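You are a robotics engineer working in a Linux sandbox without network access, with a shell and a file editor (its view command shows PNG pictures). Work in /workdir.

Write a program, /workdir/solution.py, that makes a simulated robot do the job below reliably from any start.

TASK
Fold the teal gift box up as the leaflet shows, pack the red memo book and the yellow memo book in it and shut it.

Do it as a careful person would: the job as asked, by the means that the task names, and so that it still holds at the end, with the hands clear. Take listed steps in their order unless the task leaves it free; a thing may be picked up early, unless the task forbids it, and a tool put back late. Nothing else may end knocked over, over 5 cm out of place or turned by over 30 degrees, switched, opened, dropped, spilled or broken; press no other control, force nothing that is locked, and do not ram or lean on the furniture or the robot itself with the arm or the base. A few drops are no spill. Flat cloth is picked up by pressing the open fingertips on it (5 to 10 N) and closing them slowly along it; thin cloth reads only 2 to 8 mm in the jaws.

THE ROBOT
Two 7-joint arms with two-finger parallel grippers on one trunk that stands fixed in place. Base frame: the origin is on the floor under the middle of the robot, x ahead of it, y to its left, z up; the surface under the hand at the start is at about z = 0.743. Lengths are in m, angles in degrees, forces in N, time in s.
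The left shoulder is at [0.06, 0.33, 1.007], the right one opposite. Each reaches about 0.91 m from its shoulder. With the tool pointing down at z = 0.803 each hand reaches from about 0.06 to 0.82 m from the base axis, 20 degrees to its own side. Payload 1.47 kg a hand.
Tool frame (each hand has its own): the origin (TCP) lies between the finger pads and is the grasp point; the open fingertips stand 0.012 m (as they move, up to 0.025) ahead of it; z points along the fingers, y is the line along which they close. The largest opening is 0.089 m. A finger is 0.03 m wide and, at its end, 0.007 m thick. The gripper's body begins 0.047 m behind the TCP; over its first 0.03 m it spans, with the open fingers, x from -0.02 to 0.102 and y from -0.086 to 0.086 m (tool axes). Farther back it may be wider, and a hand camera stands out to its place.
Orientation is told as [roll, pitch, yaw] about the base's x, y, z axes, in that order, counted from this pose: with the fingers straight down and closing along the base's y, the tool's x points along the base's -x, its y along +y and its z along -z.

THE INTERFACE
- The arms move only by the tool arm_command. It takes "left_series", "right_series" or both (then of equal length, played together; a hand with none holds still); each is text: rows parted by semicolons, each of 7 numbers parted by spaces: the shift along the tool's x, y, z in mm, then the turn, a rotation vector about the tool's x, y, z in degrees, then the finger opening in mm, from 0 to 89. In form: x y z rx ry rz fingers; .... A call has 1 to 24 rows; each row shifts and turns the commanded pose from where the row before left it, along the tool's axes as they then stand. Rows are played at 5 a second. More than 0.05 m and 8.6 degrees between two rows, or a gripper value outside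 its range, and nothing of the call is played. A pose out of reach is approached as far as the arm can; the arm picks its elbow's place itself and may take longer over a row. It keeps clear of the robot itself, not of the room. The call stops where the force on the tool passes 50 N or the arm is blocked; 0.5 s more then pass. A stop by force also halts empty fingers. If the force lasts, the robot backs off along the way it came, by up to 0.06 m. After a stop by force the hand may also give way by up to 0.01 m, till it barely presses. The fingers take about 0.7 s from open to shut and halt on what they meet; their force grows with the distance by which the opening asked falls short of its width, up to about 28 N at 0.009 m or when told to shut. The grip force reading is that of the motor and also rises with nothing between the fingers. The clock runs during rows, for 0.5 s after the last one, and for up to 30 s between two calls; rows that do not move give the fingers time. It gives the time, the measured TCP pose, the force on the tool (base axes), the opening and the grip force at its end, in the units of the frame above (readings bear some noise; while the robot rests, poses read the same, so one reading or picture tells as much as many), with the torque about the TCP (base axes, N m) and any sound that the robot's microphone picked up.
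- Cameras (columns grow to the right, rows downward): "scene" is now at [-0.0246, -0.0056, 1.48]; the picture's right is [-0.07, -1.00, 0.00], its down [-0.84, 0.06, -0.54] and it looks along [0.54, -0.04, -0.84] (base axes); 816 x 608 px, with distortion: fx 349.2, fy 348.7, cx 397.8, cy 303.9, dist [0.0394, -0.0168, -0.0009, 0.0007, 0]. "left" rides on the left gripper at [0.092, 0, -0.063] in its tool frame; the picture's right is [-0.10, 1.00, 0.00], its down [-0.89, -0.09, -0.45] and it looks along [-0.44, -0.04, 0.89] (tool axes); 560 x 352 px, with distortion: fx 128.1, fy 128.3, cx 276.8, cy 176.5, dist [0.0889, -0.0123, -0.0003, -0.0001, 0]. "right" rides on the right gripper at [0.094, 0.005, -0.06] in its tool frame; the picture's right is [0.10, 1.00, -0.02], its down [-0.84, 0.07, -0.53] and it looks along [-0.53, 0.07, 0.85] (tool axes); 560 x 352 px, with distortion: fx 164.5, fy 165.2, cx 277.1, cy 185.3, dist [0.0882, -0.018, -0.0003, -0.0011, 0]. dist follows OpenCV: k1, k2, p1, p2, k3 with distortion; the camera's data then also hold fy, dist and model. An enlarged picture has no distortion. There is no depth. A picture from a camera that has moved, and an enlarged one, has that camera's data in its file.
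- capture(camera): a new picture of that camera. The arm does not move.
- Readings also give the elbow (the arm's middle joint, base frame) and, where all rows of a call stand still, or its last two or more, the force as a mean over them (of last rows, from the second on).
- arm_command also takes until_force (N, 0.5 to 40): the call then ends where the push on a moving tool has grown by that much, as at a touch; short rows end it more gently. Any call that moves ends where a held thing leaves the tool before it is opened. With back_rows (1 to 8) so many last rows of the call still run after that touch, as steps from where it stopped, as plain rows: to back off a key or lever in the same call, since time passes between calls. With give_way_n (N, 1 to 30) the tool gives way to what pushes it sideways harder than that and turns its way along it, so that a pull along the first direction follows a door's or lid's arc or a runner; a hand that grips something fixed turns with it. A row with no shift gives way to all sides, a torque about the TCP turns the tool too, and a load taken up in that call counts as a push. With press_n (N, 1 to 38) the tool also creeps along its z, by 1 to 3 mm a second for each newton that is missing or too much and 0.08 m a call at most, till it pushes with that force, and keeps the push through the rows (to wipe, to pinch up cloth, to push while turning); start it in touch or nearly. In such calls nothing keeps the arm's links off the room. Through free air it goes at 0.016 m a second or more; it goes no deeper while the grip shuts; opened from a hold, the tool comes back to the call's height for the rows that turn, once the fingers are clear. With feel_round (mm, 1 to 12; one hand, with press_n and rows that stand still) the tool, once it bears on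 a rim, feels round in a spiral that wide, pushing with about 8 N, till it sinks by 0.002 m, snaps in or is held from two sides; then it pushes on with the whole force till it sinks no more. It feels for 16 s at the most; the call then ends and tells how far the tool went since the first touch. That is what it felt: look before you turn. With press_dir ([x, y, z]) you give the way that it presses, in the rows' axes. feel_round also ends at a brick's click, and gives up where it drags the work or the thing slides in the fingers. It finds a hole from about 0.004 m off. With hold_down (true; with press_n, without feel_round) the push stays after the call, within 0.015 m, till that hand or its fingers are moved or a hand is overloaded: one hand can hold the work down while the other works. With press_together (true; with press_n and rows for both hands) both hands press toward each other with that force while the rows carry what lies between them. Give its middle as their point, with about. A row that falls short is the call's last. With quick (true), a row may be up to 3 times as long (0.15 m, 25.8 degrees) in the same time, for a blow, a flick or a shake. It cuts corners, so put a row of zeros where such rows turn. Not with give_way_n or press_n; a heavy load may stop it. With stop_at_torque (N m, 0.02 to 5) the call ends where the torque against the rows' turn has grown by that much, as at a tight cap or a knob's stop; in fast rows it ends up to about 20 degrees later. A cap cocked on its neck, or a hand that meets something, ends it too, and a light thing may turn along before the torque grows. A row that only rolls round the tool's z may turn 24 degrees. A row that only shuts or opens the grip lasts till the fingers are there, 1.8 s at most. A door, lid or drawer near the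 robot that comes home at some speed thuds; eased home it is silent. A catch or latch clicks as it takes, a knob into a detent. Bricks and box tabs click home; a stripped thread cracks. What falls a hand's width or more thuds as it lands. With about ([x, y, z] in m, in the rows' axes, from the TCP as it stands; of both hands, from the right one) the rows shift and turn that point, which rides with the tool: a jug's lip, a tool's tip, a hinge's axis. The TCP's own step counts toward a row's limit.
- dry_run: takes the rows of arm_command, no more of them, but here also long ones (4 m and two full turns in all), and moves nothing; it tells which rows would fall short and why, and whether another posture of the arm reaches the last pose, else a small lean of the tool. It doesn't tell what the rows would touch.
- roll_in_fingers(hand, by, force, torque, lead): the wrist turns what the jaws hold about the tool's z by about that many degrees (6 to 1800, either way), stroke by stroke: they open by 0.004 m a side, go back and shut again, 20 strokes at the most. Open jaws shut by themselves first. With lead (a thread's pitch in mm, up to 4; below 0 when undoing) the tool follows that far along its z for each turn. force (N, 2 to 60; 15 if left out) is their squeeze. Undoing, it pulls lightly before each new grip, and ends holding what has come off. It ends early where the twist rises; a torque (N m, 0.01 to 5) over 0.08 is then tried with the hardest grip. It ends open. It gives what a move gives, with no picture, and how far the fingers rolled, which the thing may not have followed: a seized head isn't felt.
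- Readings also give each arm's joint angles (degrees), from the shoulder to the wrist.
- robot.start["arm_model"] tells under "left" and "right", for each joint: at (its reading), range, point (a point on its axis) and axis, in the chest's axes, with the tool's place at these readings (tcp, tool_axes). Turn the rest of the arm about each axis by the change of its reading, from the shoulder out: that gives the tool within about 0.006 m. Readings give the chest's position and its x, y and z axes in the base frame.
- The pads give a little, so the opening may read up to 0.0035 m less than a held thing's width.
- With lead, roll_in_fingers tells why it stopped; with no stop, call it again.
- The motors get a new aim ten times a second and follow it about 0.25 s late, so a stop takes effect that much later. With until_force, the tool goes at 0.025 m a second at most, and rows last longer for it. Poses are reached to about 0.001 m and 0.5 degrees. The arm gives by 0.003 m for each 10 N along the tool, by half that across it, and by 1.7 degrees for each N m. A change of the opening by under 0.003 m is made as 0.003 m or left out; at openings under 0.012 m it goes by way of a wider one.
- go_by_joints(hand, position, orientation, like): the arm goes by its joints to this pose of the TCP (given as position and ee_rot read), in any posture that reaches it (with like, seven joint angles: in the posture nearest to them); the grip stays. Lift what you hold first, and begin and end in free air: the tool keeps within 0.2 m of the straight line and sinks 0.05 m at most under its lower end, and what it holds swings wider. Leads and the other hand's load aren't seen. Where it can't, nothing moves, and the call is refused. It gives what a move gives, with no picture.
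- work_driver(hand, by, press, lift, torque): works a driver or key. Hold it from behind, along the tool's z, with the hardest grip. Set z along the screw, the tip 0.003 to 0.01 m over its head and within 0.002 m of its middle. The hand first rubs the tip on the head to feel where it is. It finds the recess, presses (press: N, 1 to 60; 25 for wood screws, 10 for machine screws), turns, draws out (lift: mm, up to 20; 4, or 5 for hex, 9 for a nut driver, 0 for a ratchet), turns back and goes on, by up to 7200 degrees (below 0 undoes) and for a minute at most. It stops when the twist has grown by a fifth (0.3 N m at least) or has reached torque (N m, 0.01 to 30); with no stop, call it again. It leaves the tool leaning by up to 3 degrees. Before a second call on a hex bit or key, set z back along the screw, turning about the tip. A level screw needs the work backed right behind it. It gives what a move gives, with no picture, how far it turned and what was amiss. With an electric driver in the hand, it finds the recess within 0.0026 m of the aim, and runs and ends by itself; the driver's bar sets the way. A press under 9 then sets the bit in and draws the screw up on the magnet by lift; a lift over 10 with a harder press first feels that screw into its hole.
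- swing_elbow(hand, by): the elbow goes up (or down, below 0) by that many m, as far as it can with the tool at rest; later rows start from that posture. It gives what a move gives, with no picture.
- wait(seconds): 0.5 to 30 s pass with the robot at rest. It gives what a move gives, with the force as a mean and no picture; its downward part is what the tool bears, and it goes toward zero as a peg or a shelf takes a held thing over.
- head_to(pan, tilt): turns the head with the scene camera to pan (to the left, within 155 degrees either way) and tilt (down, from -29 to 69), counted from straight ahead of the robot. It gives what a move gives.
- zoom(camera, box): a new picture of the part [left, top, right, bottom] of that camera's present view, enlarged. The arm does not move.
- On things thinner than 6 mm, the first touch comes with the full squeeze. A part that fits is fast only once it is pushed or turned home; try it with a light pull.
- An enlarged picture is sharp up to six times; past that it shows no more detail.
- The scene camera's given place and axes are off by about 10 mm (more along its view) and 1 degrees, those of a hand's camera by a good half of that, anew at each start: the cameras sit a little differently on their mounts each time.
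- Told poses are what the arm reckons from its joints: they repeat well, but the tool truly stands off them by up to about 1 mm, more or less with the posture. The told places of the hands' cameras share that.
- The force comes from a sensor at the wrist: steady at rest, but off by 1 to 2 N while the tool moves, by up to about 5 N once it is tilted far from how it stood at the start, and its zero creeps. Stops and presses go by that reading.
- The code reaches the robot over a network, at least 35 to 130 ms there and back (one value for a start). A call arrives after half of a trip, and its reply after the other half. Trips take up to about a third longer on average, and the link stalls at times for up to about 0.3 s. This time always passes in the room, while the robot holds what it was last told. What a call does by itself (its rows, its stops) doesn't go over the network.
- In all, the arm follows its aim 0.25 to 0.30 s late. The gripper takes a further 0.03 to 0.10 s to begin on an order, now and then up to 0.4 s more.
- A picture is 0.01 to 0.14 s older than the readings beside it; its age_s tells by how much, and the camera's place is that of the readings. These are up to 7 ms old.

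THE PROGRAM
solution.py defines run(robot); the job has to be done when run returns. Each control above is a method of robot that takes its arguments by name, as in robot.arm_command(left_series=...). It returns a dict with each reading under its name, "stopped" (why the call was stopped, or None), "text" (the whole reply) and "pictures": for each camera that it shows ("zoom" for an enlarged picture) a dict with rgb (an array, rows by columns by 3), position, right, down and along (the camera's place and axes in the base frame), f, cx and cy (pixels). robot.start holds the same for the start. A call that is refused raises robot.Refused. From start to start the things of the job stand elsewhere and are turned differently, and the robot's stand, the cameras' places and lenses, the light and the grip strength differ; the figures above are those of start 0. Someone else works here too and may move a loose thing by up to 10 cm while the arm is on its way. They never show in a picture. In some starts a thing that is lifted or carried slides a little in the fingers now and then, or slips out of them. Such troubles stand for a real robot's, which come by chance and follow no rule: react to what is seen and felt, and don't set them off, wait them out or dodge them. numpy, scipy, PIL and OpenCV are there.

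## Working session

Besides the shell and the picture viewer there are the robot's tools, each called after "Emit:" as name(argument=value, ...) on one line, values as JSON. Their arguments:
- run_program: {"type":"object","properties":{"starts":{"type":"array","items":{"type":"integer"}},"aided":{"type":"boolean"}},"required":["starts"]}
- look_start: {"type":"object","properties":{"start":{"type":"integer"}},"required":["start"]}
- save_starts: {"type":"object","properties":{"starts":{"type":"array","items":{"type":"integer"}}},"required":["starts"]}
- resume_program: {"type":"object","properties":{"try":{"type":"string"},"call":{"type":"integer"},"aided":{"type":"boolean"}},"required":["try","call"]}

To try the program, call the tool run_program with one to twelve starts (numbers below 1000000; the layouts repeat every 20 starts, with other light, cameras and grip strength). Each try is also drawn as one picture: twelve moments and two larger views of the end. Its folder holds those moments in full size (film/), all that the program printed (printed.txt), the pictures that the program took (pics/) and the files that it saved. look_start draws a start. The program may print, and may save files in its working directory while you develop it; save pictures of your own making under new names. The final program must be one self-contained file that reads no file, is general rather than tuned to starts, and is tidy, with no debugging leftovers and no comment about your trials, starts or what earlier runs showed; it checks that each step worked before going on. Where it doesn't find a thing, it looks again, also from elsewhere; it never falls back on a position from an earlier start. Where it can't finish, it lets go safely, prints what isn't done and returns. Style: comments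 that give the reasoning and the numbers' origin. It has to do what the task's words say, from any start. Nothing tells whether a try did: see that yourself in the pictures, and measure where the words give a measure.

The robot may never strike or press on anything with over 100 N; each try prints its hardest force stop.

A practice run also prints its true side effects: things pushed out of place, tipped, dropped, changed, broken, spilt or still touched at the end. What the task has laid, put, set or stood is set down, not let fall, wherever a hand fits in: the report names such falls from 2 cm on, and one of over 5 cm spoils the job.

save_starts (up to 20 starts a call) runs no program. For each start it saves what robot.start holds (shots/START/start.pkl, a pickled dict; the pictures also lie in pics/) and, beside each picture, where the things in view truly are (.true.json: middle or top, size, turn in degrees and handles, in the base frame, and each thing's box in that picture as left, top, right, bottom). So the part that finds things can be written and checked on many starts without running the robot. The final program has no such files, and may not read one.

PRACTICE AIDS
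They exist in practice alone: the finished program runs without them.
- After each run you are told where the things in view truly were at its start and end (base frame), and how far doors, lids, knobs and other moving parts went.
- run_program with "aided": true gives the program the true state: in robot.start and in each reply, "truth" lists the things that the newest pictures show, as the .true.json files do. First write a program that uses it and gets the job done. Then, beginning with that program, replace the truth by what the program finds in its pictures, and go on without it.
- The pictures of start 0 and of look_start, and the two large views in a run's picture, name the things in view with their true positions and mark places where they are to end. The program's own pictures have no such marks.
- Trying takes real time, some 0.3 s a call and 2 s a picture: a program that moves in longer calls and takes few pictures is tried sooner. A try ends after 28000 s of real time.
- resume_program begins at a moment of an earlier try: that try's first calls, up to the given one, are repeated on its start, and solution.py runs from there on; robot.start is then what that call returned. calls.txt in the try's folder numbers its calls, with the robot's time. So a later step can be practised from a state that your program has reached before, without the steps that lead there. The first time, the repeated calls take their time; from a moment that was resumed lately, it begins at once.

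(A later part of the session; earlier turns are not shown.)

Emit:
run_program(starts=[40,41,42,43,46,47,48,49,50,51,54,57], aided=true)

```text
start 40: the program ran to its end; ended at 740 s after 298 calls; force stops 0; side effects: none; picture: runs/073_start40/film.png
truly, at the start (base frame, m): teal gift box middle [0.419, 0.203, 0.744], turned -116.0 degrees; red memo book middle [0.577, -0.137, 0.761], turned 35.0 degrees; teal gift box inside top [0.422, 0.202, 0.745], turned -116.0 degrees; yellow memo book middle [0.475, -0.228, 0.761], turned 73.0 degrees; teal gift box front wall middle [0.345, 0.239, 0.744], turned to 0.0 degrees (shut 90.0, open 0.0); stock board middle [0.521, -0.196, 0.748], turned 133.0 degrees; teal gift box left outer wall middle [0.467, 0.302, 0.744], turned to -0.0 degrees (shut 90.0, open 0.0); teal gift box back wall middle [0.493, 0.168, 0.744], turned to -0.0 degrees (shut 90.0, open 0.0); teal gift box left front ear middle [0.391, 0.33, 0.744], turned to -0.0 degrees (shut 90.0, open 0.0); teal gift box right outer wall middle [0.371, 0.105, 0.744], turned to -0.0 degrees (shut 90.0, open 0.0); teal gift box right front ear middle [0.302, 0.147, 0.744], turned to -0.0 degrees (shut 90.0, open 0.0); teal gift box left wall top middle [0.48, 0.33, 0.744], turned to 0.0 degrees (shut 90.0, open 0.0); teal gift box left back ear middle [0.535, 0.26, 0.744], turned to 0.0 degrees (shut 90.0, open 0.0); teal gift box right lid wing middle [0.526, 0.047, 0.744], turned to 0.0 degrees (shut 90.0, open 0.0); teal gift box right back ear middle [0.446, 0.077, 0.744], turned to 0.0 degrees (shut 90.0, open 0.0); teal gift box right wall top middle [0.357, 0.077, 0.744], turned to 0.0 degrees (shut 90.0, open 0.0)
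truly, at the end (base frame, m): teal gift box middle [0.421, 0.119, 0.744], turned -84.0 degrees; red memo book middle [0.422, 0.12, 0.754], turned 96.0 degrees; teal gift box inside top [0.425, 0.119, 0.745], turned -84.0 degrees; yellow memo book middle [0.421, 0.119, 0.77], turned 96.0 degrees; stock board middle [0.521, -0.196, 0.748], turned 133.0 degrees; teal gift box right wall top middle [0.429, 0.04, 0.801], turned to 90.5 degrees (shut 90.0, open 0.0); teal gift box left wall top middle [0.412, 0.197, 0.801], turned to 93.6 degrees (shut 90.0, open 0.0); teal gift box right outer wall middle [0.43, 0.038, 0.773], turned to 89.6 degrees (shut 90.0, open 0.0); teal gift box right front ear middle [0.399, 0.037, 0.772], turned to 89.5 degrees (shut 90.0, open 0.0); teal gift box left outer wall middle [0.412, 0.199, 0.773], turned to 89.6 degrees (shut 90.0, open 0.0); teal gift box right inner wall middle [0.429, 0.043, 0.773], turned to 89.5 degrees (shut 90.0, open 0.0); teal gift box left inner wall middle [0.413, 0.194, 0.773], turned to 86.3 degrees (shut 90.0, open 0.0); teal gift box left front ear middle [0.382, 0.193, 0.772], turned to 89.5 degrees (shut 90.0, open 0.0); teal gift box left back ear middle [0.442, 0.2, 0.771], turned to 89.5 degrees (shut 90.0, open 0.0); teal gift box right back ear middle [0.459, 0.044, 0.771], turned to 89.5 degrees (shut 90.0, open 0.0); teal gift box right lid wing middle [0.428, 0.051, 0.779], turned to 102.4 degrees (shut 90.0, open 0.0)
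truly, parts that move: teal gift box front wall turns from 90 (shut) to 0 (open) degrees: 0 at the start, -56.9 to 145.5 on the way, 89.5 at the end; teal gift box left outer wall turns from 90 (shut) to 0 (open) degrees: -0 at the start, -2.2 to 92.9 on the way, 89.6 at the end; teal gift box back wall turns from 90 (shut) to 0 (open) degrees: -0 at the start, -0 to 142.3 on the way, 89.9 at the end; teal gift box left front ear turns from 90 (shut) to 0 (open) degrees: -0 at the start, -9.1 to 143.1 on the way, 89.5 at the end; teal gift box right outer wall turns from 90 (shut) to 0 (open) degrees: -0 at the start, -2.4 to 90.8 on the way, 89.6 at the end; teal gift box right front ear turns from 90 (shut) to 0 (open) degrees: -0 at the start, -9.1 to 143.5 on the way, 89.5 at the end; teal gift box left wall top turns from 90 (shut) to 0 (open) degrees: 0 at the start, -0.5 to 100.1 on the way, 93.6 at the end; teal gift box left back ear turns from 90 (shut) to 0 (open) degrees: 0 at the start, 0 to 140.9 on the way, 89.5 at the end
[298] END LFE=90 LBE=90 LO=90 LT=94 LI=86 RFE=90 RBE=90 RO=90 RT=90 RI=90 RW=102 | 421 119 6.0

start 41: the program ran to its end; ended at 838 s after 320 calls; force stops 0; side effects: none; picture: runs/073_start41/film.png
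truly, at the start (base frame, m): teal gift box middle [0.309, 0.206, 0.748], turned -83.0 degrees; red memo book middle [0.508, -0.054, 0.763], turned -58.0 degrees; teal gift box inside top [0.313, 0.206, 0.749], turned -83.0 degrees; yellow memo book middle [0.513, -0.189, 0.763], turned 14.0 degrees; stock board middle [0.498, -0.135, 0.751], turned 0.0 degrees; teal gift box right inner wall middle [0.329, 0.036, 0.748], turned to 0.0 degrees (shut 90.0, open 0.0); teal gift box left back ear middle [0.376, 0.316, 0.748], turned to 0.0 degrees (shut 90.0, open 0.0); teal gift box back wall middle [0.39, 0.216, 0.748], turned to -0.0 degrees (shut 90.0, open 0.0); teal gift box right lid wing middle [0.483, 0.132, 0.748], turned to 0.0 degrees (shut 90.0, open 0.0); teal gift box right back ear middle [0.4, 0.114, 0.748], turned to 0.0 degrees (shut 90.0, open 0.0); teal gift box left outer wall middle [0.296, 0.315, 0.748], turned to -0.0 degrees (shut 90.0, open 0.0); teal gift box left lid wing middle [0.461, 0.318, 0.748], turned to 0.0 degrees (shut 90.0, open 0.0); teal gift box right wall top middle [0.325, 0.067, 0.748], turned to 0.0 degrees (shut 90.0, open 0.0); teal gift box lid middle [0.47, 0.225, 0.748], turned to -0.0 degrees (shut 90.0, open 0.0); teal gift box left wall top middle [0.292, 0.345, 0.748], turned to 0.0 degrees (shut 90.0, open 0.0); teal gift box left inner wall middle [0.288, 0.375, 0.748], turned to 0.0 degrees (shut 90.0, open 0.0)
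truly, at the end (base frame, m): teal gift box middle [0.408, 0.207, 0.748], turned -95.0 degrees; red memo book middle [0.41, 0.205, 0.756], turned 84.0 degrees; teal gift box inside top [0.412, 0.206, 0.749], turned -95.0 degrees; yellow memo book middle [0.409, 0.205, 0.772], turned 84.0 degrees; stock board middle [0.498, -0.135, 0.751], turned 0.0 degrees; teal gift box right wall top middle [0.4, 0.128, 0.805], turned to 91.6 degrees (shut 90.0, open 0.0); teal gift box right outer wall middle [0.4, 0.126, 0.776], turned to 89.6 degrees (shut 90.0, open 0.0); teal gift box left wall top middle [0.415, 0.285, 0.805], turned to 92.6 degrees (shut 90.0, open 0.0); teal gift box right inner wall middle [0.401, 0.131, 0.777], turned to 88.4 degrees (shut 90.0, open 0.0); teal gift box right back ear middle [0.43, 0.126, 0.774], turned to 89.5 degrees (shut 90.0, open 0.0); teal gift box right front ear middle [0.37, 0.131, 0.775], turned to 89.5 degrees (shut 90.0, open 0.0); teal gift box right lid wing middle [0.401, 0.139, 0.782], turned to 102.5 degrees (shut 90.0, open 0.0); teal gift box left outer wall middle [0.416, 0.287, 0.776], turned to 89.5 degrees (shut 90.0, open 0.0); teal gift box left front ear middle [0.385, 0.288, 0.775], turned to 89.5 degrees (shut 90.0, open 0.0); teal gift box left inner wall middle [0.415, 0.282, 0.777], turned to 86.7 degrees (shut 90.0, open 0.0); teal gift box left lid wing middle [0.414, 0.277, 0.781], turned to 95.9 degrees (shut 90.0, open 0.0)
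truly, parts that move: teal gift box right inner wall turns from 90 (shut) to 0 (open) degrees: 0 at the start, -1.3 to 96.2 on the way, 88.4 at the end; teal gift box left back ear turns from 90 (shut) to 0 (open) degrees: 0 at the start, 0 to 138.4 on the way, 89.5 at the end; teal gift box back wall turns from 90 (shut) to 0 (open) degrees: -0 at the start, -0 to 142 on the way, 88.4 at the end; teal gift box right lid wing turns from 90 (shut) to 0 (open) degrees: 0 at the start, 0 to 172 on the way, 102.5 at the end; teal gift box right back ear turns from 90 (shut) to 0 (open) degrees: 0 at the start, -0.7 to 134.5 on the way, 89.5 at the end; teal gift box left outer wall turns from 90 (shut) to 0 (open) degrees: -0 at the start, -1.8 to 94.7 on the way, 89.5 at the end; teal gift box left lid wing turns from 90 (shut) to 0 (open) degrees: 0 at the start, -1.8 to 162 on the way, 95.9 at the end; teal gift box right wall top turns from 90 (shut) to 0 (open) degrees: 0 at the start, -1.3 to 104 on the way, 91.6 at the end
[320] END LFE=90 LO=90 LT=93 LI=87 LW=96 RFE=90 RBE=90 RO=90 RT=92 RI=88 RW=102 | 408 207 -5.0

start 42: the program ran to its end; ended at 848 s after 319 calls; force stops 0; side effects: none; picture: runs/073_start42/film.png
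truly, at the start (base frame, m): teal gift box middle [0.392, 0.168, 0.75], turned -69.0 degrees; red memo book middle [0.506, -0.087, 0.766], turned 103.0 degrees; teal gift box inside top [0.396, 0.169, 0.751], turned -69.0 degrees; yellow memo book middle [0.635, -0.146, 0.766], turned 3.0 degrees; teal gift box left back ear middle [0.432, 0.292, 0.75], turned to 0.0 degrees (shut 90.0, open 0.0); teal gift box left lid wing middle [0.513, 0.314, 0.75], turned to 0.0 degrees (shut 90.0, open 0.0); teal gift box back wall middle [0.469, 0.197, 0.75], turned to -0.0 degrees (shut 90.0, open 0.0); teal gift box left outer wall middle [0.354, 0.27, 0.75], turned to -0.0 degrees (shut 90.0, open 0.0); teal gift box lid middle [0.545, 0.225, 0.75], turned to -0.0 degrees (shut 90.0, open 0.0); teal gift box left wall top middle [0.343, 0.299, 0.75], turned to 0.0 degrees (shut 90.0, open 0.0); teal gift box left inner wall middle [0.332, 0.328, 0.75], turned to 0.0 degrees (shut 90.0, open 0.0); stock board middle [0.572, -0.124, 0.754], turned 63.0 degrees; teal gift box tuck flap middle [0.618, 0.253, 0.75], turned to -0.0 degrees (shut 90.0, open 0.0); teal gift box right inner wall middle [0.452, 0.008, 0.75], turned to 0.0 degrees (shut 90.0, open 0.0); teal gift box left front ear middle [0.281, 0.235, 0.75], turned to -0.0 degrees (shut 90.0, open 0.0); teal gift box right back ear middle [0.503, 0.101, 0.75], turned to 0.0 degrees (shut 90.0, open 0.0)
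truly, at the end (base frame, m): teal gift box middle [0.433, 0.185, 0.75], turned -94.0 degrees; red memo book middle [0.436, 0.184, 0.76], turned -94.0 degrees; teal gift box inside top [0.437, 0.184, 0.751], turned -94.0 degrees; yellow memo book middle [0.434, 0.184, 0.776], turned 86.0 degrees; teal gift box right wall top middle [0.427, 0.106, 0.807], turned to 91.6 degrees (shut 90.0, open 0.0); stock board middle [0.572, -0.124, 0.754], turned 63.0 degrees; teal gift box right outer wall middle [0.426, 0.104, 0.779], turned to 89.6 degrees (shut 90.0, open 0.0); teal gift box right inner wall middle [0.427, 0.109, 0.779], turned to 88.4 degrees (shut 90.0, open 0.0); teal gift box right back ear middle [0.456, 0.104, 0.777], turned to 89.5 degrees (shut 90.0, open 0.0); teal gift box right front ear middle [0.396, 0.109, 0.777], turned to 89.5 degrees (shut 90.0, open 0.0); teal gift box right lid wing middle [0.427, 0.117, 0.784], turned to 102.5 degrees (shut 90.0, open 0.0); teal gift box left wall top middle [0.439, 0.263, 0.807], turned to 88.7 degrees (shut 90.0, open 0.0); teal gift box left front ear middle [0.409, 0.265, 0.777], turned to 89.5 degrees (shut 90.0, open 0.0); teal gift box left outer wall middle [0.439, 0.266, 0.779], turned to 89.5 degrees (shut 90.0, open 0.0); teal gift box left inner wall middle [0.439, 0.26, 0.779], turned to 90.6 degrees (shut 90.0, open 0.0); teal gift box left lid wing middle [0.438, 0.254, 0.784], turned to 99.2 degrees (shut 90.0, open 0.0)
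truly, parts that move: teal gift box left back ear turns from 90 (shut) to 0 (open) degrees: 0 at the start, 0 to 137.6 on the way, 89.5 at the end; teal gift box left lid wing turns from 90 (shut) to 0 (open) degrees: 0 at the start, -1.5 to 166.4 on the way, 99.2 at the end; teal gift box back wall turns from 90 (shut) to 0 (open) degrees: -0 at the start, -0 to 142.2 on the way, 88.6 at the end; teal gift box left outer wall turns from 90 (shut) to 0 (open) degrees: -0 at the start, -2 to 94.8 on the way, 89.5 at the end; teal gift box lid turns from 90 (shut) to 0 (open) degrees: -0 at the start, -6 to 91.5 on the way, 91.5 at the end; teal gift box left wall top turns from 90 (shut) to 0 (open) degrees: 0 at the start, -0.5 to 90 on the way, 88.7 at the end; teal gift box left inner wall turns from 90 (shut) to 0 (open) degrees: 0 at the start, 0 to 102 on the way, 90.6 at the end; teal gift box tuck flap turns from 90 (shut) to 0 (open) degrees: -0 at the start, -0 to 114 on the way, 88 at the end
[319] END LFE=90 LO=90 LT=89 LI=91 LW=99 RFE=90 RBE=90 RO=90 RT=92 RI=88 RW=102 | 433 185 -4.0

start 43: the program ran to its end; ended at 701 s after 272 calls; force stops 0; side effects: none; picture: runs/073_start43/film.png
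truly, at the start (base frame, m): teal gift box middle [0.475, 0.161, 0.732], turned -106.0 degrees; red memo book middle [0.613, -0.11, 0.747], turned -164.0 degrees; teal gift box inside top [0.479, 0.16, 0.733], turned -106.0 degrees; yellow memo book middle [0.483, -0.144, 0.747], turned -7.0 degrees; teal gift box left front ear middle [0.426, 0.281, 0.732], turned to -0.0 degrees (shut 90.0, open 0.0); teal gift box left outer wall middle [0.505, 0.266, 0.732], turned to -0.0 degrees (shut 90.0, open 0.0); teal gift box front wall middle [0.396, 0.183, 0.732], turned to 0.0 degrees (shut 90.0, open 0.0); teal gift box left wall top middle [0.514, 0.295, 0.732], turned to 0.0 degrees (shut 90.0, open 0.0); teal gift box left inner wall middle [0.522, 0.325, 0.732], turned to 0.0 degrees (shut 90.0, open 0.0); teal gift box left back ear middle [0.58, 0.236, 0.732], turned to 0.0 degrees (shut 90.0, open 0.0); teal gift box back wall middle [0.554, 0.138, 0.732], turned to -0.0 degrees (shut 90.0, open 0.0); stock board middle [0.543, -0.136, 0.735], turned -71.0 degrees; teal gift box right front ear middle [0.369, 0.085, 0.732], turned to -0.0 degrees (shut 90.0, open 0.0); teal gift box right outer wall middle [0.444, 0.055, 0.732], turned to -0.0 degrees (shut 90.0, open 0.0); teal gift box right inner wall middle [0.427, -0.003, 0.732], turned to 0.0 degrees (shut 90.0, open 0.0); teal gift box left lid wing middle [0.659, 0.205, 0.732], turned to 0.0 degrees (shut 90.0, open 0.0)
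truly, at the end (base frame, m): teal gift box middle [0.432, 0.14, 0.732], turned -93.0 degrees; red memo book middle [0.437, 0.143, 0.741], turned -90.0 degrees; teal gift box inside top [0.436, 0.139, 0.733], turned -93.0 degrees; yellow memo book middle [0.433, 0.14, 0.756], turned 87.0 degrees; stock board middle [0.543, -0.136, 0.735], turned -71.0 degrees; teal gift box left wall top middle [0.436, 0.218, 0.789], turned to 88.4 degrees (shut 90.0, open 0.0); teal gift box right wall top middle [0.429, 0.061, 0.789], turned to 89.8 degrees (shut 90.0, open 0.0); teal gift box left outer wall middle [0.436, 0.221, 0.761], turned to 89.5 degrees (shut 90.0, open 0.0); teal gift box right outer wall middle [0.429, 0.059, 0.761], turned to 89.6 degrees (shut 90.0, open 0.0); teal gift box right front ear middle [0.399, 0.062, 0.759], turned to 89.5 degrees (shut 90.0, open 0.0); teal gift box left inner wall middle [0.436, 0.215, 0.761], turned to 90.9 degrees (shut 90.0, open 0.0); teal gift box left front ear middle [0.406, 0.219, 0.759], turned to 89.5 degrees (shut 90.0, open 0.0); teal gift box left back ear middle [0.466, 0.217, 0.759], turned to 89.5 degrees (shut 90.0, open 0.0); teal gift box right inner wall middle [0.429, 0.063, 0.761], turned to 90.1 degrees (shut 90.0, open 0.0); teal gift box left lid wing middle [0.435, 0.207, 0.766], turned to 102.4 degrees (shut 90.0, open 0.0); teal gift box right lid wing middle [0.429, 0.072, 0.766], turned to 102.4 degrees (shut 90.0, open 0.0)
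truly, parts that move: teal gift box left front ear turns from 90 (shut) to 0 (open) degrees: -0 at the start, -8.2 to 140.9 on the way, 89.5 at the end; teal gift box left outer wall turns from 90 (shut) to 0 (open) degrees: -0 at the start, -2.2 to 93.7 on the way, 89.5 at the end; teal gift box front wall turns from 90 (shut) to 0 (open) degrees: 0 at the start, -57.2 to 145 on the way, 89.4 at the end; teal gift box left wall top turns from 90 (shut) to 0 (open) degrees: 0 at the start, -0.5 to 88.9 on the way, 88.4 at the end; teal gift box left inner wall turns from 90 (shut) to 0 (open) degrees: 0 at the start, 0 to 103.8 on the way, 90.9 at the end; teal gift box left back ear turns from 90 (shut) to 0 (open) degrees: 0 at the start, 0 to 136 on the way, 89.5 at the end; teal gift box back wall turns from 90 (shut) to 0 (open) degrees: -0 at the start, -0.1 to 142.3 on the way, 90.8 at the end; teal gift box right front ear turns from 90 (shut) to 0 (open) degrees: -0 at the start, -8.2 to 142.5 on the way, 89.5 at the end
[272] END LFE=90 LBE=90 LO=90 LT=88 LI=91 LW=102 RFE=90 RO=90 RT=90 RI=90 RW=102 | 432 140 -3.0

start 46: the program ran to its end; ended at 691 s after 275 calls; force stops 0; side effects: none; picture: runs/073_start46/film.png
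truly, at the start (base frame, m): teal gift box middle [0.433, 0.199, 0.747], turned -86.0 degrees; red memo book middle [0.479, -0.238, 0.763], turned 101.0 degrees; teal gift box inside top [0.437, 0.199, 0.748], turned -86.0 degrees; yellow memo book middle [0.382, -0.175, 0.763], turned -91.0 degrees; stock board middle [0.427, -0.209, 0.751], turned -126.0 degrees; teal gift box right inner wall middle [0.444, 0.028, 0.747], turned to 0.0 degrees (shut 90.0, open 0.0); teal gift box front wall middle [0.351, 0.193, 0.747], turned to 0.0 degrees (shut 90.0, open 0.0); teal gift box back wall middle [0.515, 0.204, 0.747], turned to -0.0 degrees (shut 90.0, open 0.0); teal gift box right outer wall middle [0.44, 0.089, 0.747], turned to -0.0 degrees (shut 90.0, open 0.0); teal gift box left outer wall middle [0.425, 0.308, 0.747], turned to -0.0 degrees (shut 90.0, open 0.0); teal gift box right front ear middle [0.359, 0.092, 0.747], turned to -0.0 degrees (shut 90.0, open 0.0); teal gift box right wall top middle [0.442, 0.059, 0.747], turned to 0.0 degrees (shut 90.0, open 0.0); teal gift box left front ear middle [0.346, 0.295, 0.747], turned to -0.0 degrees (shut 90.0, open 0.0); teal gift box right back ear middle [0.52, 0.102, 0.747], turned to 0.0 degrees (shut 90.0, open 0.0); teal gift box left back ear middle [0.506, 0.306, 0.747], turned to 0.0 degrees (shut 90.0, open 0.0); teal gift box left wall top middle [0.423, 0.339, 0.747], turned to 0.0 degrees (shut 90.0, open 0.0)
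truly, at the end (base frame, m): teal gift box middle [0.439, 0.108, 0.747], turned -96.0 degrees; red memo book middle [0.442, 0.107, 0.756], turned -97.0 degrees; teal gift box inside top [0.443, 0.108, 0.748], turned -96.0 degrees; yellow memo book middle [0.44, 0.108, 0.772], turned -97.0 degrees; stock board middle [0.427, -0.209, 0.751], turned -126.0 degrees; teal gift box right wall top middle [0.431, 0.03, 0.804], turned to 91.0 degrees (shut 90.0, open 0.0); teal gift box right outer wall middle [0.43, 0.028, 0.776], turned to 89.6 degrees (shut 90.0, open 0.0); teal gift box right inner wall middle [0.431, 0.033, 0.776], turned to 89.0 degrees (shut 90.0, open 0.0); teal gift box left wall top middle [0.447, 0.187, 0.804], turned to 92.7 degrees (shut 90.0, open 0.0); teal gift box right back ear middle [0.46, 0.027, 0.774], turned to 89.5 degrees (shut 90.0, open 0.0); teal gift box right front ear middle [0.4, 0.033, 0.775], turned to 89.5 degrees (shut 90.0, open 0.0); teal gift box right lid wing middle [0.431, 0.041, 0.782], turned to 102.4 degrees (shut 90.0, open 0.0); teal gift box left front ear middle [0.417, 0.19, 0.775], turned to 89.5 degrees (shut 90.0, open 0.0); teal gift box left outer wall middle [0.448, 0.189, 0.776], turned to 89.6 degrees (shut 90.0, open 0.0); teal gift box left inner wall middle [0.447, 0.184, 0.776], turned to 87.2 degrees (shut 90.0, open 0.0); teal gift box left lid wing middle [0.446, 0.178, 0.781], turned to 95.5 degrees (shut 90.0, open 0.0)
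truly, parts that move: teal gift box right inner wall turns from 90 (shut) to 0 (open) degrees: 0 at the start, -1.4 to 97.2 on the way, 89 at the end; teal gift box front wall turns from 90 (shut) to 0 (open) degrees: 0 at the start, -57.7 to 145.6 on the way, 89.3 at the end; teal gift box back wall turns from 90 (shut) to 0 (open) degrees: -0 at the start, -0.1 to 142.5 on the way, 91 at the end; teal gift box right outer wall turns from 90 (shut) to 0 (open) degrees: -0 at the start, -2.2 to 90.5 on the way, 89.6 at the end; teal gift box left outer wall turns from 90 (shut) to 0 (open) degrees: -0 at the start, -2.2 to 94.1 on the way, 89.6 at the end; teal gift box right front ear turns from 90 (shut) to 0 (open) degrees: -0 at the start, -9.5 to 144.7 on the way, 89.5 at the end; teal gift box right wall top turns from 90 (shut) to 0 (open) degrees: 0 at the start, -1.5 to 104 on the way, 91 at the end; teal gift box left front ear turns from 90 (shut) to 0 (open) degrees: -0 at the start, -9.5 to 143.4 on the way, 89.5 at the end
[275] END LFE=90 LO=90 LT=93 LI=87 LW=96 RFE=90 RBE=90 RO=90 RT=91 RI=89 RW=102 | 439 108 -6.0

start 47: the program ran to its end; ended at 733 s after 276 calls; force stops 0; side effects: none; picture: runs/073_start47/film.png
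truly, at the start (base frame, m): teal gift box middle [0.333, 0.116, 0.738], turned -68.0 degrees; red memo book middle [0.459, -0.314, 0.754], turned 124.0 degrees; teal gift box inside top [0.337, 0.117, 0.739], turned -68.0 degrees; yellow memo book middle [0.483, -0.194, 0.754], turned 145.0 degrees; stock board middle [0.479, -0.255, 0.741], turned -17.0 degrees; teal gift box back wall middle [0.409, 0.146, 0.738], turned to -0.0 degrees (shut 90.0, open 0.0); teal gift box lid middle [0.484, 0.175, 0.738], turned to -0.0 degrees (shut 90.0, open 0.0); teal gift box left back ear middle [0.37, 0.24, 0.738], turned to 0.0 degrees (shut 90.0, open 0.0); teal gift box right back ear middle [0.445, 0.05, 0.738], turned to 0.0 degrees (shut 90.0, open 0.0); teal gift box left lid wing middle [0.451, 0.263, 0.738], turned to 0.0 degrees (shut 90.0, open 0.0); teal gift box right lid wing middle [0.52, 0.089, 0.738], turned to 0.0 degrees (shut 90.0, open 0.0); teal gift box tuck flap middle [0.557, 0.204, 0.738], turned to -0.0 degrees (shut 90.0, open 0.0); teal gift box left outer wall middle [0.293, 0.217, 0.738], turned to -0.0 degrees (shut 90.0, open 0.0); teal gift box right outer wall middle [0.373, 0.014, 0.738], turned to -0.0 degrees (shut 90.0, open 0.0); teal gift box left wall top middle [0.281, 0.246, 0.738], turned to 0.0 degrees (shut 90.0, open 0.0); teal gift box right wall top middle [0.384, -0.015, 0.738], turned to 0.0 degrees (shut 90.0, open 0.0)
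truly, at the end (base frame, m): teal gift box middle [0.394, 0.11, 0.738], turned -94.0 degrees; red memo book middle [0.399, 0.109, 0.747], turned -93.0 degrees; teal gift box inside top [0.398, 0.11, 0.739], turned -94.0 degrees; yellow memo book middle [0.398, 0.108, 0.764], turned -94.0 degrees; stock board middle [0.479, -0.255, 0.741], turned -17.0 degrees; teal gift box right wall top middle [0.388, 0.031, 0.795], turned to 92.5 degrees (shut 90.0, open 0.0); teal gift box left wall top middle [0.4, 0.189, 0.795], turned to 94.4 degrees (shut 90.0, open 0.0); teal gift box right outer wall middle [0.388, 0.029, 0.767], turned to 89.6 degrees (shut 90.0, open 0.0); teal gift box right back ear middle [0.417, 0.029, 0.764], turned to 89.5 degrees (shut 90.0, open 0.0); teal gift box right inner wall middle [0.388, 0.034, 0.767], turned to 87.4 degrees (shut 90.0, open 0.0); teal gift box right front ear middle [0.357, 0.034, 0.765], turned to 89.5 degrees (shut 90.0, open 0.0); teal gift box right lid wing middle [0.388, 0.042, 0.772], turned to 102.4 degrees (shut 90.0, open 0.0); teal gift box left outer wall middle [0.4, 0.191, 0.767], turned to 89.6 degrees (shut 90.0, open 0.0); teal gift box left front ear middle [0.369, 0.191, 0.765], turned to 89.5 degrees (shut 90.0, open 0.0); teal gift box left inner wall middle [0.399, 0.186, 0.767], turned to 85.1 degrees (shut 90.0, open 0.0); teal gift box left lid wing middle [0.399, 0.179, 0.772], turned to 98.9 degrees (shut 90.0, open 0.0)
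truly, parts that move: teal gift box back wall turns from 90 (shut) to 0 (open) degrees: -0 at the start, -0 to 142.5 on the way, 89.2 at the end; teal gift box lid turns from 90 (shut) to 0 (open) degrees: -0 at the start, -6.6 to 91.5 on the way, 91.5 at the end; teal gift box left back ear turns from 90 (shut) to 0 (open) degrees: 0 at the start, 0 to 136.5 on the way, 89.5 at the end; teal gift box right back ear turns from 90 (shut) to 0 (open) degrees: 0 at the start, -0.8 to 135 on the way, 89.5 at the end; teal gift box left lid wing turns from 90 (shut) to 0 (open) degrees: 0 at the start, -1.1 to 166.9 on the way, 98.9 at the end; teal gift box right lid wing turns from 90 (shut) to 0 (open) degrees: 0 at the start, 0 to 172 on the way, 102.4 at the end; teal gift box tuck flap turns from 90 (shut) to 0 (open) degrees: -0 at the start, -0 to 114 on the way, 88 at the end; teal gift box left outer wall turns from 90 (shut) to 0 (open) degrees: -0 at the start, -2.1 to 95 on the way, 89.6 at the end
[276] END LFE=90 LO=90 LT=94 LI=85 LW=99 RFE=90 RBE=90 RO=90 RT=92 RI=87 RW=102 | 394 110 -4.0

start 48: the program ran to its end; ended at 672 s after 262 calls; force stops 0; side effects: none; picture: runs/073_start48/film.png
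truly, at the start (base frame, m): teal gift box middle [0.42, 0.203, 0.742], turned -117.0 degrees; red memo book middle [0.334, -0.197, 0.758], turned 14.0 degrees; teal gift box inside top [0.424, 0.201, 0.743], turned -117.0 degrees; yellow memo book middle [0.404, -0.099, 0.758], turned -30.0 degrees; teal gift box left outer wall middle [0.469, 0.301, 0.742], turned to -0.0 degrees (shut 90.0, open 0.0); teal gift box left back ear middle [0.537, 0.258, 0.742], turned to 0.0 degrees (shut 90.0, open 0.0); teal gift box left wall top middle [0.483, 0.328, 0.742], turned to 0.0 degrees (shut 90.0, open 0.0); teal gift box back wall middle [0.493, 0.166, 0.742], turned to -0.0 degrees (shut 90.0, open 0.0); teal gift box left inner wall middle [0.496, 0.356, 0.742], turned to 0.0 degrees (shut 90.0, open 0.0); teal gift box left front ear middle [0.394, 0.33, 0.742], turned to -0.0 degrees (shut 90.0, open 0.0); teal gift box front wall middle [0.347, 0.24, 0.742], turned to 0.0 degrees (shut 90.0, open 0.0); teal gift box left lid wing middle [0.609, 0.213, 0.742], turned to 0.0 degrees (shut 90.0, open 0.0); stock board middle [0.383, -0.157, 0.746], turned 138.0 degrees; teal gift box lid middle [0.566, 0.13, 0.742], turned to -0.0 degrees (shut 90.0, open 0.0); teal gift box right outer wall middle [0.371, 0.105, 0.742], turned to -0.0 degrees (shut 90.0, open 0.0); teal gift box right back ear middle [0.446, 0.076, 0.742], turned to 0.0 degrees (shut 90.0, open 0.0)
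truly, at the end (base frame, m): teal gift box middle [0.424, 0.17, 0.742], turned -107.0 degrees; red memo book middle [0.428, 0.167, 0.752], turned 73.0 degrees; teal gift box inside top [0.428, 0.169, 0.743], turned -107.0 degrees; yellow memo book middle [0.426, 0.168, 0.768], turned 74.0 degrees; stock board middle [0.383, -0.157, 0.746], turned 138.0 degrees; teal gift box right wall top middle [0.401, 0.095, 0.799], turned to 92.3 degrees (shut 90.0, open 0.0); teal gift box right outer wall middle [0.4, 0.093, 0.771], turned to 89.6 degrees (shut 90.0, open 0.0); teal gift box left wall top middle [0.448, 0.245, 0.799], turned to 94.1 degrees (shut 90.0, open 0.0); teal gift box right back ear middle [0.429, 0.086, 0.769], turned to 89.5 degrees (shut 90.0, open 0.0); teal gift box right inner wall middle [0.402, 0.097, 0.771], turned to 87.6 degrees (shut 90.0, open 0.0); teal gift box right front ear middle [0.372, 0.104, 0.77], turned to 89.5 degrees (shut 90.0, open 0.0); teal gift box right lid wing middle [0.404, 0.105, 0.777], turned to 102.4 degrees (shut 90.0, open 0.0); teal gift box left front ear middle [0.419, 0.254, 0.77], turned to 89.5 degrees (shut 90.0, open 0.0); teal gift box left outer wall middle [0.449, 0.247, 0.771], turned to 89.5 degrees (shut 90.0, open 0.0); teal gift box left inner wall middle [0.447, 0.242, 0.771], turned to 85.2 degrees (shut 90.0, open 0.0); teal gift box left lid wing middle [0.445, 0.237, 0.776], turned to 96.0 degrees (shut 90.0, open 0.0)
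truly, parts that move: teal gift box left outer wall turns from 90 (shut) to 0 (open) degrees: -0 at the start, -2.2 to 93.9 on the way, 89.5 at the end; teal gift box left back ear turns from 90 (shut) to 0 (open) degrees: 0 at the start, 0 to 137.4 on the way, 89.5 at the end; teal gift box left wall top turns from 90 (shut) to 0 (open) degrees: 0 at the start, -0.4 to 95.4 on the way, 94.1 at the end; teal gift box back wall turns from 90 (shut) to 0 (open) degrees: -0 at the start, -0 to 142.3 on the way, 88.1 at the end; teal gift box left inner wall turns from 90 (shut) to 0 (open) degrees: 0 at the start, 0 to 99.1 on the way, 85.2 at the end; teal gift box left front ear turns from 90 (shut) to 0 (open) degrees: -0 at the start, -8.7 to 144.9 on the way, 89.5 at the end; teal gift box front wall turns from 90 (shut) to 0 (open) degrees: 0 at the start, -56.9 to 145.2 on the way, 89.4 at the end; teal gift box left lid wing turns from 90 (shut) to 0 (open) degrees: 0 at the start, -1.6 to 162 on the way, 96 at the end
[262] END LFE=90 LO=90 LT=94 LI=85 LW=96 RFE=90 RBE=90 RO=90 RT=92 RI=88 RW=102 | 424 170 -17.0

start 49: the program ran to its end; ended at 792 s after 308 calls; force stops 0; side effects: none; picture: runs/073_start49/film.png
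truly, at the start (base frame, m): teal gift box middle [0.334, 0.043, 0.747], turned -64.0 degrees; red memo book middle [0.399, -0.222, 0.765], turned 66.0 degrees; teal gift box inside top [0.337, 0.045, 0.748], turned -64.0 degrees; yellow memo book middle [0.489, -0.316, 0.764], turned -19.0 degrees; stock board middle [0.429, -0.273, 0.752], turned -136.0 degrees; teal gift box back wall middle [0.407, 0.08, 0.747], turned to -0.1 degrees (shut 90.0, open 0.0); teal gift box right back ear middle [0.451, -0.013, 0.747], turned to -0.0 degrees (shut 90.0, open 0.0); teal gift box lid middle [0.48, 0.115, 0.747], turned to 0.0 degrees (shut 90.0, open 0.0); teal gift box left back ear middle [0.361, 0.17, 0.747], turned to -0.0 degrees (shut 90.0, open 0.0); teal gift box right outer wall middle [0.382, -0.055, 0.747], turned to 0.0 degrees (shut 90.0, open 0.0); teal gift box left outer wall middle [0.285, 0.142, 0.747], turned to -0.0 degrees (shut 90.0, open 0.0); teal gift box front wall middle [0.26, 0.007, 0.747], turned to 0.0 degrees (shut 90.0, open 0.0); teal gift box right lid wing middle [0.523, 0.032, 0.747], turned to -0.0 degrees (shut 90.0, open 0.0); teal gift box right wall top middle [0.396, -0.083, 0.747], turned to -0.0 degrees (shut 90.0, open 0.0); teal gift box left lid wing middle [0.44, 0.2, 0.747], turned to 0.0 degrees (shut 90.0, open 0.0); teal gift box right inner wall middle [0.409, -0.11, 0.747], turned to -0.0 degrees (shut 90.0, open 0.0)
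truly, at the end (base frame, m): teal gift box middle [0.397, 0.119, 0.747], turned -88.0 degrees; red memo book middle [0.398, 0.12, 0.756], turned 92.0 degrees; teal gift box inside top [0.401, 0.119, 0.748], turned -88.0 degrees; yellow memo book middle [0.397, 0.12, 0.771], turned 92.0 degrees; stock board middle [0.431, -0.273, 0.751], turned -136.0 degrees; teal gift box right wall top middle [0.399, 0.041, 0.804], turned to 89.9 degrees (shut 90.0, open 0.0); teal gift box left wall top middle [0.394, 0.198, 0.804], turned to 89.8 degrees (shut 90.0, open 0.0); teal gift box right outer wall middle [0.399, 0.038, 0.776], turned to 89.5 degrees (shut 90.0, open 0.0); teal gift box right front ear middle [0.369, 0.04, 0.774], turned to 89.5 degrees (shut 90.0, open 0.0); teal gift box left outer wall middle [0.394, 0.2, 0.776], turned to 89.5 degrees (shut 90.0, open 0.0); teal gift box right inner wall middle [0.399, 0.043, 0.776], turned to 89.4 degrees (shut 90.0, open 0.0); teal gift box right back ear middle [0.429, 0.042, 0.774], turned to 89.5 degrees (shut 90.0, open 0.0); teal gift box left front ear middle [0.363, 0.197, 0.774], turned to 89.5 degrees (shut 90.0, open 0.0); teal gift box left inner wall middle [0.394, 0.195, 0.776], turned to 89.5 degrees (shut 90.0, open 0.0); teal gift box right lid wing middle [0.399, 0.051, 0.781], turned to 102.5 degrees (shut 90.0, open 0.0); teal gift box left back ear middle [0.423, 0.199, 0.774], turned to 89.5 degrees (shut 90.0, open 0.0)
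truly, parts that move: teal gift box back wall turns from 90 (shut) to 0 (open) degrees: -0.1 at the start, -0.1 to 142.3 on the way, 89.9 at the end; teal gift box right back ear turns from 90 (shut) to 0 (open) degrees: -0 at the start, -0.7 to 134.5 on the way, 89.5 at the end; teal gift box lid turns from 90 (shut) to 0 (open) degrees: 0 at the start, -9.1 to 91.4 on the way, 91.4 at the end; teal gift box left back ear turns from 90 (shut) to 0 (open) degrees: -0 at the start, -0 to 137.3 on the way, 89.5 at the end; teal gift box right outer wall turns from 90 (shut) to 0 (open) degrees: 0 at the start, -2.3 to 90.6 on the way, 89.5 at the end; teal gift box left outer wall turns from 90 (shut) to 0 (open) degrees: -0 at the start, -2 to 94.4 on the way, 89.5 at the end; teal gift box front wall turns from 90 (shut) to 0 (open) degrees: 0 at the start, -57.4 to 144.8 on the way, 89.5 at the end; teal gift box right lid wing turns from 90 (shut) to 0 (open) degrees: -0 at the start, -0 to 172 on the way, 102.5 at the end
[308] END LFE=90 LBE=90 LO=90 LT=90 LI=90 RFE=90 RBE=90 RO=90 RT=90 RI=89 RW=102 | 397 119 2.0

start 50: the program ran to its end; ended at 701 s after 275 calls; force stops 1, the hardest at 50 N; side effects: none; picture: runs/073_start50/film.png
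truly, at the start (base frame, m): teal gift box middle [0.41, 0.11, 0.734], turned -95.0 degrees; red memo book middle [0.699, -0.128, 0.75], turned 18.0 degrees; teal gift box inside top [0.414, 0.11, 0.735], turned -95.0 degrees; yellow memo book middle [0.571, -0.152, 0.75], turned 130.0 degrees; teal gift box left outer wall middle [0.42, 0.219, 0.734], turned to -0.0 degrees (shut 90.0, open 0.0); teal gift box left wall top middle [0.423, 0.25, 0.734], turned to 0.0 degrees (shut 90.0, open 0.0); teal gift box left inner wall middle [0.425, 0.28, 0.734], turned to 0.0 degrees (shut 90.0, open 0.0); teal gift box left front ear middle [0.339, 0.219, 0.734], turned to -0.0 degrees (shut 90.0, open 0.0); teal gift box left back ear middle [0.499, 0.204, 0.734], turned to 0.0 degrees (shut 90.0, open 0.0); teal gift box front wall middle [0.329, 0.118, 0.734], turned to 0.0 degrees (shut 90.0, open 0.0); teal gift box back wall middle [0.492, 0.103, 0.734], turned to -0.0 degrees (shut 90.0, open 0.0); teal gift box left lid wing middle [0.582, 0.189, 0.734], turned to 0.0 degrees (shut 90.0, open 0.0); teal gift box right inner wall middle [0.394, -0.06, 0.734], turned to 0.0 degrees (shut 90.0, open 0.0); teal gift box lid middle [0.572, 0.095, 0.734], turned to -0.0 degrees (shut 90.0, open 0.0); teal gift box right outer wall middle [0.4, 0.001, 0.734], turned to -0.0 degrees (shut 90.0, open 0.0); teal gift box right wall top middle [0.397, -0.03, 0.734], turned to 0.0 degrees (shut 90.0, open 0.0)
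truly, at the end (base frame, m): teal gift box middle [0.433, 0.109, 0.734], turned -98.0 degrees; red memo book middle [0.438, 0.107, 0.743], turned 83.0 degrees; teal gift box inside top [0.437, 0.108, 0.735], turned -98.0 degrees; yellow memo book middle [0.438, 0.106, 0.758], turned -97.0 degrees; teal gift box right wall top middle [0.423, 0.031, 0.791], turned to 91.4 degrees (shut 90.0, open 0.0); teal gift box right outer wall middle [0.423, 0.028, 0.762], turned to 89.6 degrees (shut 90.0, open 0.0); teal gift box left wall top middle [0.444, 0.187, 0.791], turned to 88.4 degrees (shut 90.0, open 0.0); teal gift box right back ear middle [0.452, 0.027, 0.76], turned to 89.5 degrees (shut 90.0, open 0.0); teal gift box right inner wall middle [0.423, 0.033, 0.763], turned to 88.6 degrees (shut 90.0, open 0.0); teal gift box right front ear middle [0.393, 0.035, 0.761], turned to 89.5 degrees (shut 90.0, open 0.0); teal gift box right lid wing middle [0.424, 0.041, 0.768], turned to 102.4 degrees (shut 90.0, open 0.0); teal gift box left front ear middle [0.414, 0.191, 0.761], turned to 89.5 degrees (shut 90.0, open 0.0); teal gift box left outer wall middle [0.444, 0.189, 0.762], turned to 89.5 degrees (shut 90.0, open 0.0); teal gift box left inner wall middle [0.444, 0.184, 0.763], turned to 90.8 degrees (shut 90.0, open 0.0); teal gift box left lid wing middle [0.443, 0.179, 0.767], turned to 95.5 degrees (shut 90.0, open 0.0); teal gift box left back ear middle [0.473, 0.183, 0.76], turned to 89.5 degrees (shut 90.0, open 0.0)
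truly, parts that move: teal gift box left outer wall turns from 90 (shut) to 0 (open) degrees: -0 at the start, -2 to 94.6 on the way, 89.5 at the end; teal gift box left wall top turns from 90 (shut) to 0 (open) degrees: 0 at the start, -0.5 to 89.6 on the way, 88.4 at the end; teal gift box left inner wall turns from 90 (shut) to 0 (open) degrees: 0 at the start, 0 to 102.4 on the way, 90.8 at the end; teal gift box left front ear turns from 90 (shut) to 0 (open) degrees: -0 at the start, -9 to 144 on the way, 89.5 at the end; teal gift box left back ear turns from 90 (shut) to 0 (open) degrees: 0 at the start, 0 to 136.9 on the way, 89.5 at the end; teal gift box front wall turns from 90 (shut) to 0 (open) degrees: 0 at the start, -57.1 to 145.4 on the way, 89.4 at the end; teal gift box back wall turns from 90 (shut) to 0 (open) degrees: -0 at the start, -0.1 to 142.2 on the way, 88.7 at the end; teal gift box left lid wing turns from 90 (shut) to 0 (open) degrees: 0 at the start, -1.1 to 161.6 on the way, 95.5 at the end
[275] END LFE=90 LBE=90 LO=90 LT=88 LI=91 LW=96 RFE=90 RBE=90 RO=90 RT=91 RI=89 RW=102 | 433 109 -8.

start 51: the program ran to its end; ended at 729 s after 276 calls; force stops 0; side effects: none; picture: runs/073_start51/film.png
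truly, at the start (base frame, m): teal gift box middle [0.306, 0.186, 0.747], turned -120.0 degrees; red memo book middle [0.483, -0.111, 0.764], turned 125.0 degrees; teal gift box inside top [0.31, 0.184, 0.748], turned -120.0 degrees; yellow memo book middle [0.369, -0.1, 0.764], turned -43.0 degrees; teal gift box left back ear middle [0.426, 0.235, 0.747], turned to 0.0 degrees (shut 90.0, open 0.0); bone folder middle [0.721, -0.239, 0.749], turned -27.0 degrees; teal gift box left lid wing middle [0.495, 0.187, 0.747], turned to 0.0 degrees (shut 90.0, open 0.0); teal gift box left outer wall middle [0.36, 0.282, 0.747], turned to -0.0 degrees (shut 90.0, open 0.0); teal gift box left wall top middle [0.375, 0.308, 0.747], turned to 0.0 degrees (shut 90.0, open 0.0); teal gift box left inner wall middle [0.39, 0.335, 0.747], turned to 0.0 degrees (shut 90.0, open 0.0); teal gift box back wall middle [0.377, 0.146, 0.747], turned to -0.0 degrees (shut 90.0, open 0.0); teal gift box lid middle [0.448, 0.106, 0.747], turned to -0.0 degrees (shut 90.0, open 0.0); stock board middle [0.438, -0.111, 0.751], turned 86.0 degrees; teal gift box left front ear middle [0.286, 0.315, 0.747], turned to -0.0 degrees (shut 90.0, open 0.0); teal gift box tuck flap middle [0.515, 0.068, 0.747], turned to -0.0 degrees (shut 90.0, open 0.0); teal gift box front wall middle [0.235, 0.227, 0.747], turned to 0.0 degrees (shut 90.0, open 0.0)
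truly, at the end (base frame, m): teal gift box middle [0.382, 0.162, 0.747], turned -97.0 degrees; red memo book middle [0.386, 0.161, 0.757], turned -96.0 degrees; teal gift box inside top [0.386, 0.161, 0.748], turned -97.0 degrees; yellow memo book middle [0.383, 0.16, 0.774], turned 83.0 degrees; stock board middle [0.438, -0.111, 0.751], turned 86.0 degrees; teal gift box right wall top middle [0.372, 0.083, 0.804], turned to 91.8 degrees (shut 90.0, open 0.0); teal gift box right outer wall middle [0.372, 0.081, 0.776], turned to 89.6 degrees (shut 90.0, open 0.0); teal gift box left wall top middle [0.392, 0.24, 0.804], turned to 89.0 degrees (shut 90.0, open 0.0); teal gift box right back ear middle [0.402, 0.08, 0.774], turned to 89.5 degrees (shut 90.0, open 0.0); teal gift box right inner wall middle [0.373, 0.086, 0.776], turned to 88.1 degrees (shut 90.0, open 0.0); teal gift box right front ear middle [0.342, 0.087, 0.774], turned to 89.5 degrees (shut 90.0, open 0.0); teal gift box right lid wing middle [0.374, 0.094, 0.781], turned to 102.5 degrees (shut 90.0, open 0.0); teal gift box left front ear middle [0.362, 0.243, 0.774], turned to 89.5 degrees (shut 90.0, open 0.0); teal gift box left outer wall middle [0.392, 0.242, 0.776], turned to 89.5 degrees (shut 90.0, open 0.0); teal gift box left inner wall middle [0.391, 0.237, 0.776], turned to 90.3 degrees (shut 90.0, open 0.0); teal gift box left lid wing middle [0.39, 0.231, 0.781], turned to 96.0 degrees (shut 90.0, open 0.0)
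truly, parts that move: teal gift box left back ear turns from 90 (shut) to 0 (open) degrees: 0 at the start, 0 to 137.8 on the way, 89.4 at the end; teal gift box left lid wing turns from 90 (shut) to 0 (open) degrees: 0 at the start, -2.1 to 161.7 on the way, 96 at the end; teal gift box left outer wall turns from 90 (shut) to 0 (open) degrees: -0 at the start, -2 to 94 on the way, 89.5 at the end; teal gift box left wall top turns from 90 (shut) to 0 (open) degrees: 0 at the start, -0.5 to 90.3 on the way, 89 at the end; teal gift box left inner wall turns from 90 (shut) to 0 (open) degrees: 0 at the start, 0 to 102.1 on the way, 90.3 at the end; teal gift box back wall turns from 90 (shut) to 0 (open) degrees: -0 at the start, -0 to 142.2 on the way, 90.3 at the end; teal gift box lid turns from 90 (shut) to 0 (open) degrees: -0 at the start, -7.8 to 91.5 on the way, 91.5 at the end; teal gift box left front ear turns from 90 (shut) to 0 (open) degrees: -0 at the start, -10.7 to 143.1 on the way, 89.5 at the end
[276] END LFE=90 LO=90 LT=89 LI=90 LW=96 RFE=90 RBE=90 RO=90 RT=92 RI=88 RW=102 | 382 162 -7.0

start 54: the program ran to its end; ended at 747 s after 282 calls; force stops 0; side effects: none; picture: runs/073_start54/film.png
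truly, at the start (base frame, m): teal gift box middle [0.397, 0.162, 0.743], turned -97.0 degrees; red memo book middle [0.491, -0.125, 0.759], turned 149.0 degrees; teal gift box inside top [0.401, 0.162, 0.744], turned -97.0 degrees; yellow memo book middle [0.499, -0.229, 0.759], turned 31.0 degrees; stock board middle [0.499, -0.172, 0.747], turned -169.0 degrees; teal gift box left outer wall middle [0.41, 0.271, 0.743], turned to -0.0 degrees (shut 90.0, open 0.0); teal gift box left wall top middle [0.413, 0.301, 0.743], turned to 0.0 degrees (shut 90.0, open 0.0); teal gift box left back ear middle [0.488, 0.254, 0.743], turned to 0.0 degrees (shut 90.0, open 0.0); teal gift box back wall middle [0.478, 0.152, 0.743], turned to -0.0 degrees (shut 90.0, open 0.0); teal gift box left front ear middle [0.329, 0.273, 0.743], turned to -0.0 degrees (shut 90.0, open 0.0); teal gift box front wall middle [0.316, 0.172, 0.743], turned to 0.0 degrees (shut 90.0, open 0.0); teal gift box left inner wall middle [0.417, 0.331, 0.743], turned to 0.0 degrees (shut 90.0, open 0.0); teal gift box right inner wall middle [0.376, -0.007, 0.743], turned to 0.0 degrees (shut 90.0, open 0.0); teal gift box right wall top middle [0.38, 0.023, 0.743], turned to 0.0 degrees (shut 90.0, open 0.0); teal gift box left lid wing middle [0.571, 0.236, 0.743], turned to 0.0 degrees (shut 90.0, open 0.0); teal gift box right outer wall middle [0.384, 0.053, 0.743], turned to -0.0 degrees (shut 90.0, open 0.0)
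truly, at the end (base frame, m): teal gift box middle [0.406, 0.159, 0.743], turned -85.0 degrees; red memo book middle [0.408, 0.16, 0.752], turned -86.0 degrees; teal gift box inside top [0.41, 0.159, 0.744], turned -85.0 degrees; yellow memo book middle [0.408, 0.159, 0.767], turned 95.0 degrees; stock board middle [0.499, -0.172, 0.747], turned -169.0 degrees; teal gift box right wall top middle [0.413, 0.08, 0.8], turned to 90.0 degrees (shut 90.0, open 0.0); teal gift box left wall top middle [0.399, 0.237, 0.8], turned to 90.5 degrees (shut 90.0, open 0.0); teal gift box right front ear middle [0.383, 0.078, 0.77], turned to 89.5 degrees (shut 90.0, open 0.0); teal gift box right outer wall middle [0.413, 0.078, 0.772], turned to 89.5 degrees (shut 90.0, open 0.0); teal gift box left outer wall middle [0.399, 0.239, 0.772], turned to 89.5 degrees (shut 90.0, open 0.0); teal gift box right inner wall middle [0.413, 0.083, 0.772], turned to 89.7 degrees (shut 90.0, open 0.0); teal gift box left back ear middle [0.429, 0.24, 0.77], turned to 89.5 degrees (shut 90.0, open 0.0); teal gift box left inner wall middle [0.4, 0.234, 0.772], turned to 88.7 degrees (shut 90.0, open 0.0); teal gift box left front ear middle [0.369, 0.234, 0.77], turned to 89.5 degrees (shut 90.0, open 0.0); teal gift box right lid wing middle [0.412, 0.091, 0.777], turned to 102.5 degrees (shut 90.0, open 0.0); teal gift box left lid wing middle [0.4, 0.227, 0.777], turned to 101.3 degrees (shut 90.0, open 0.0)
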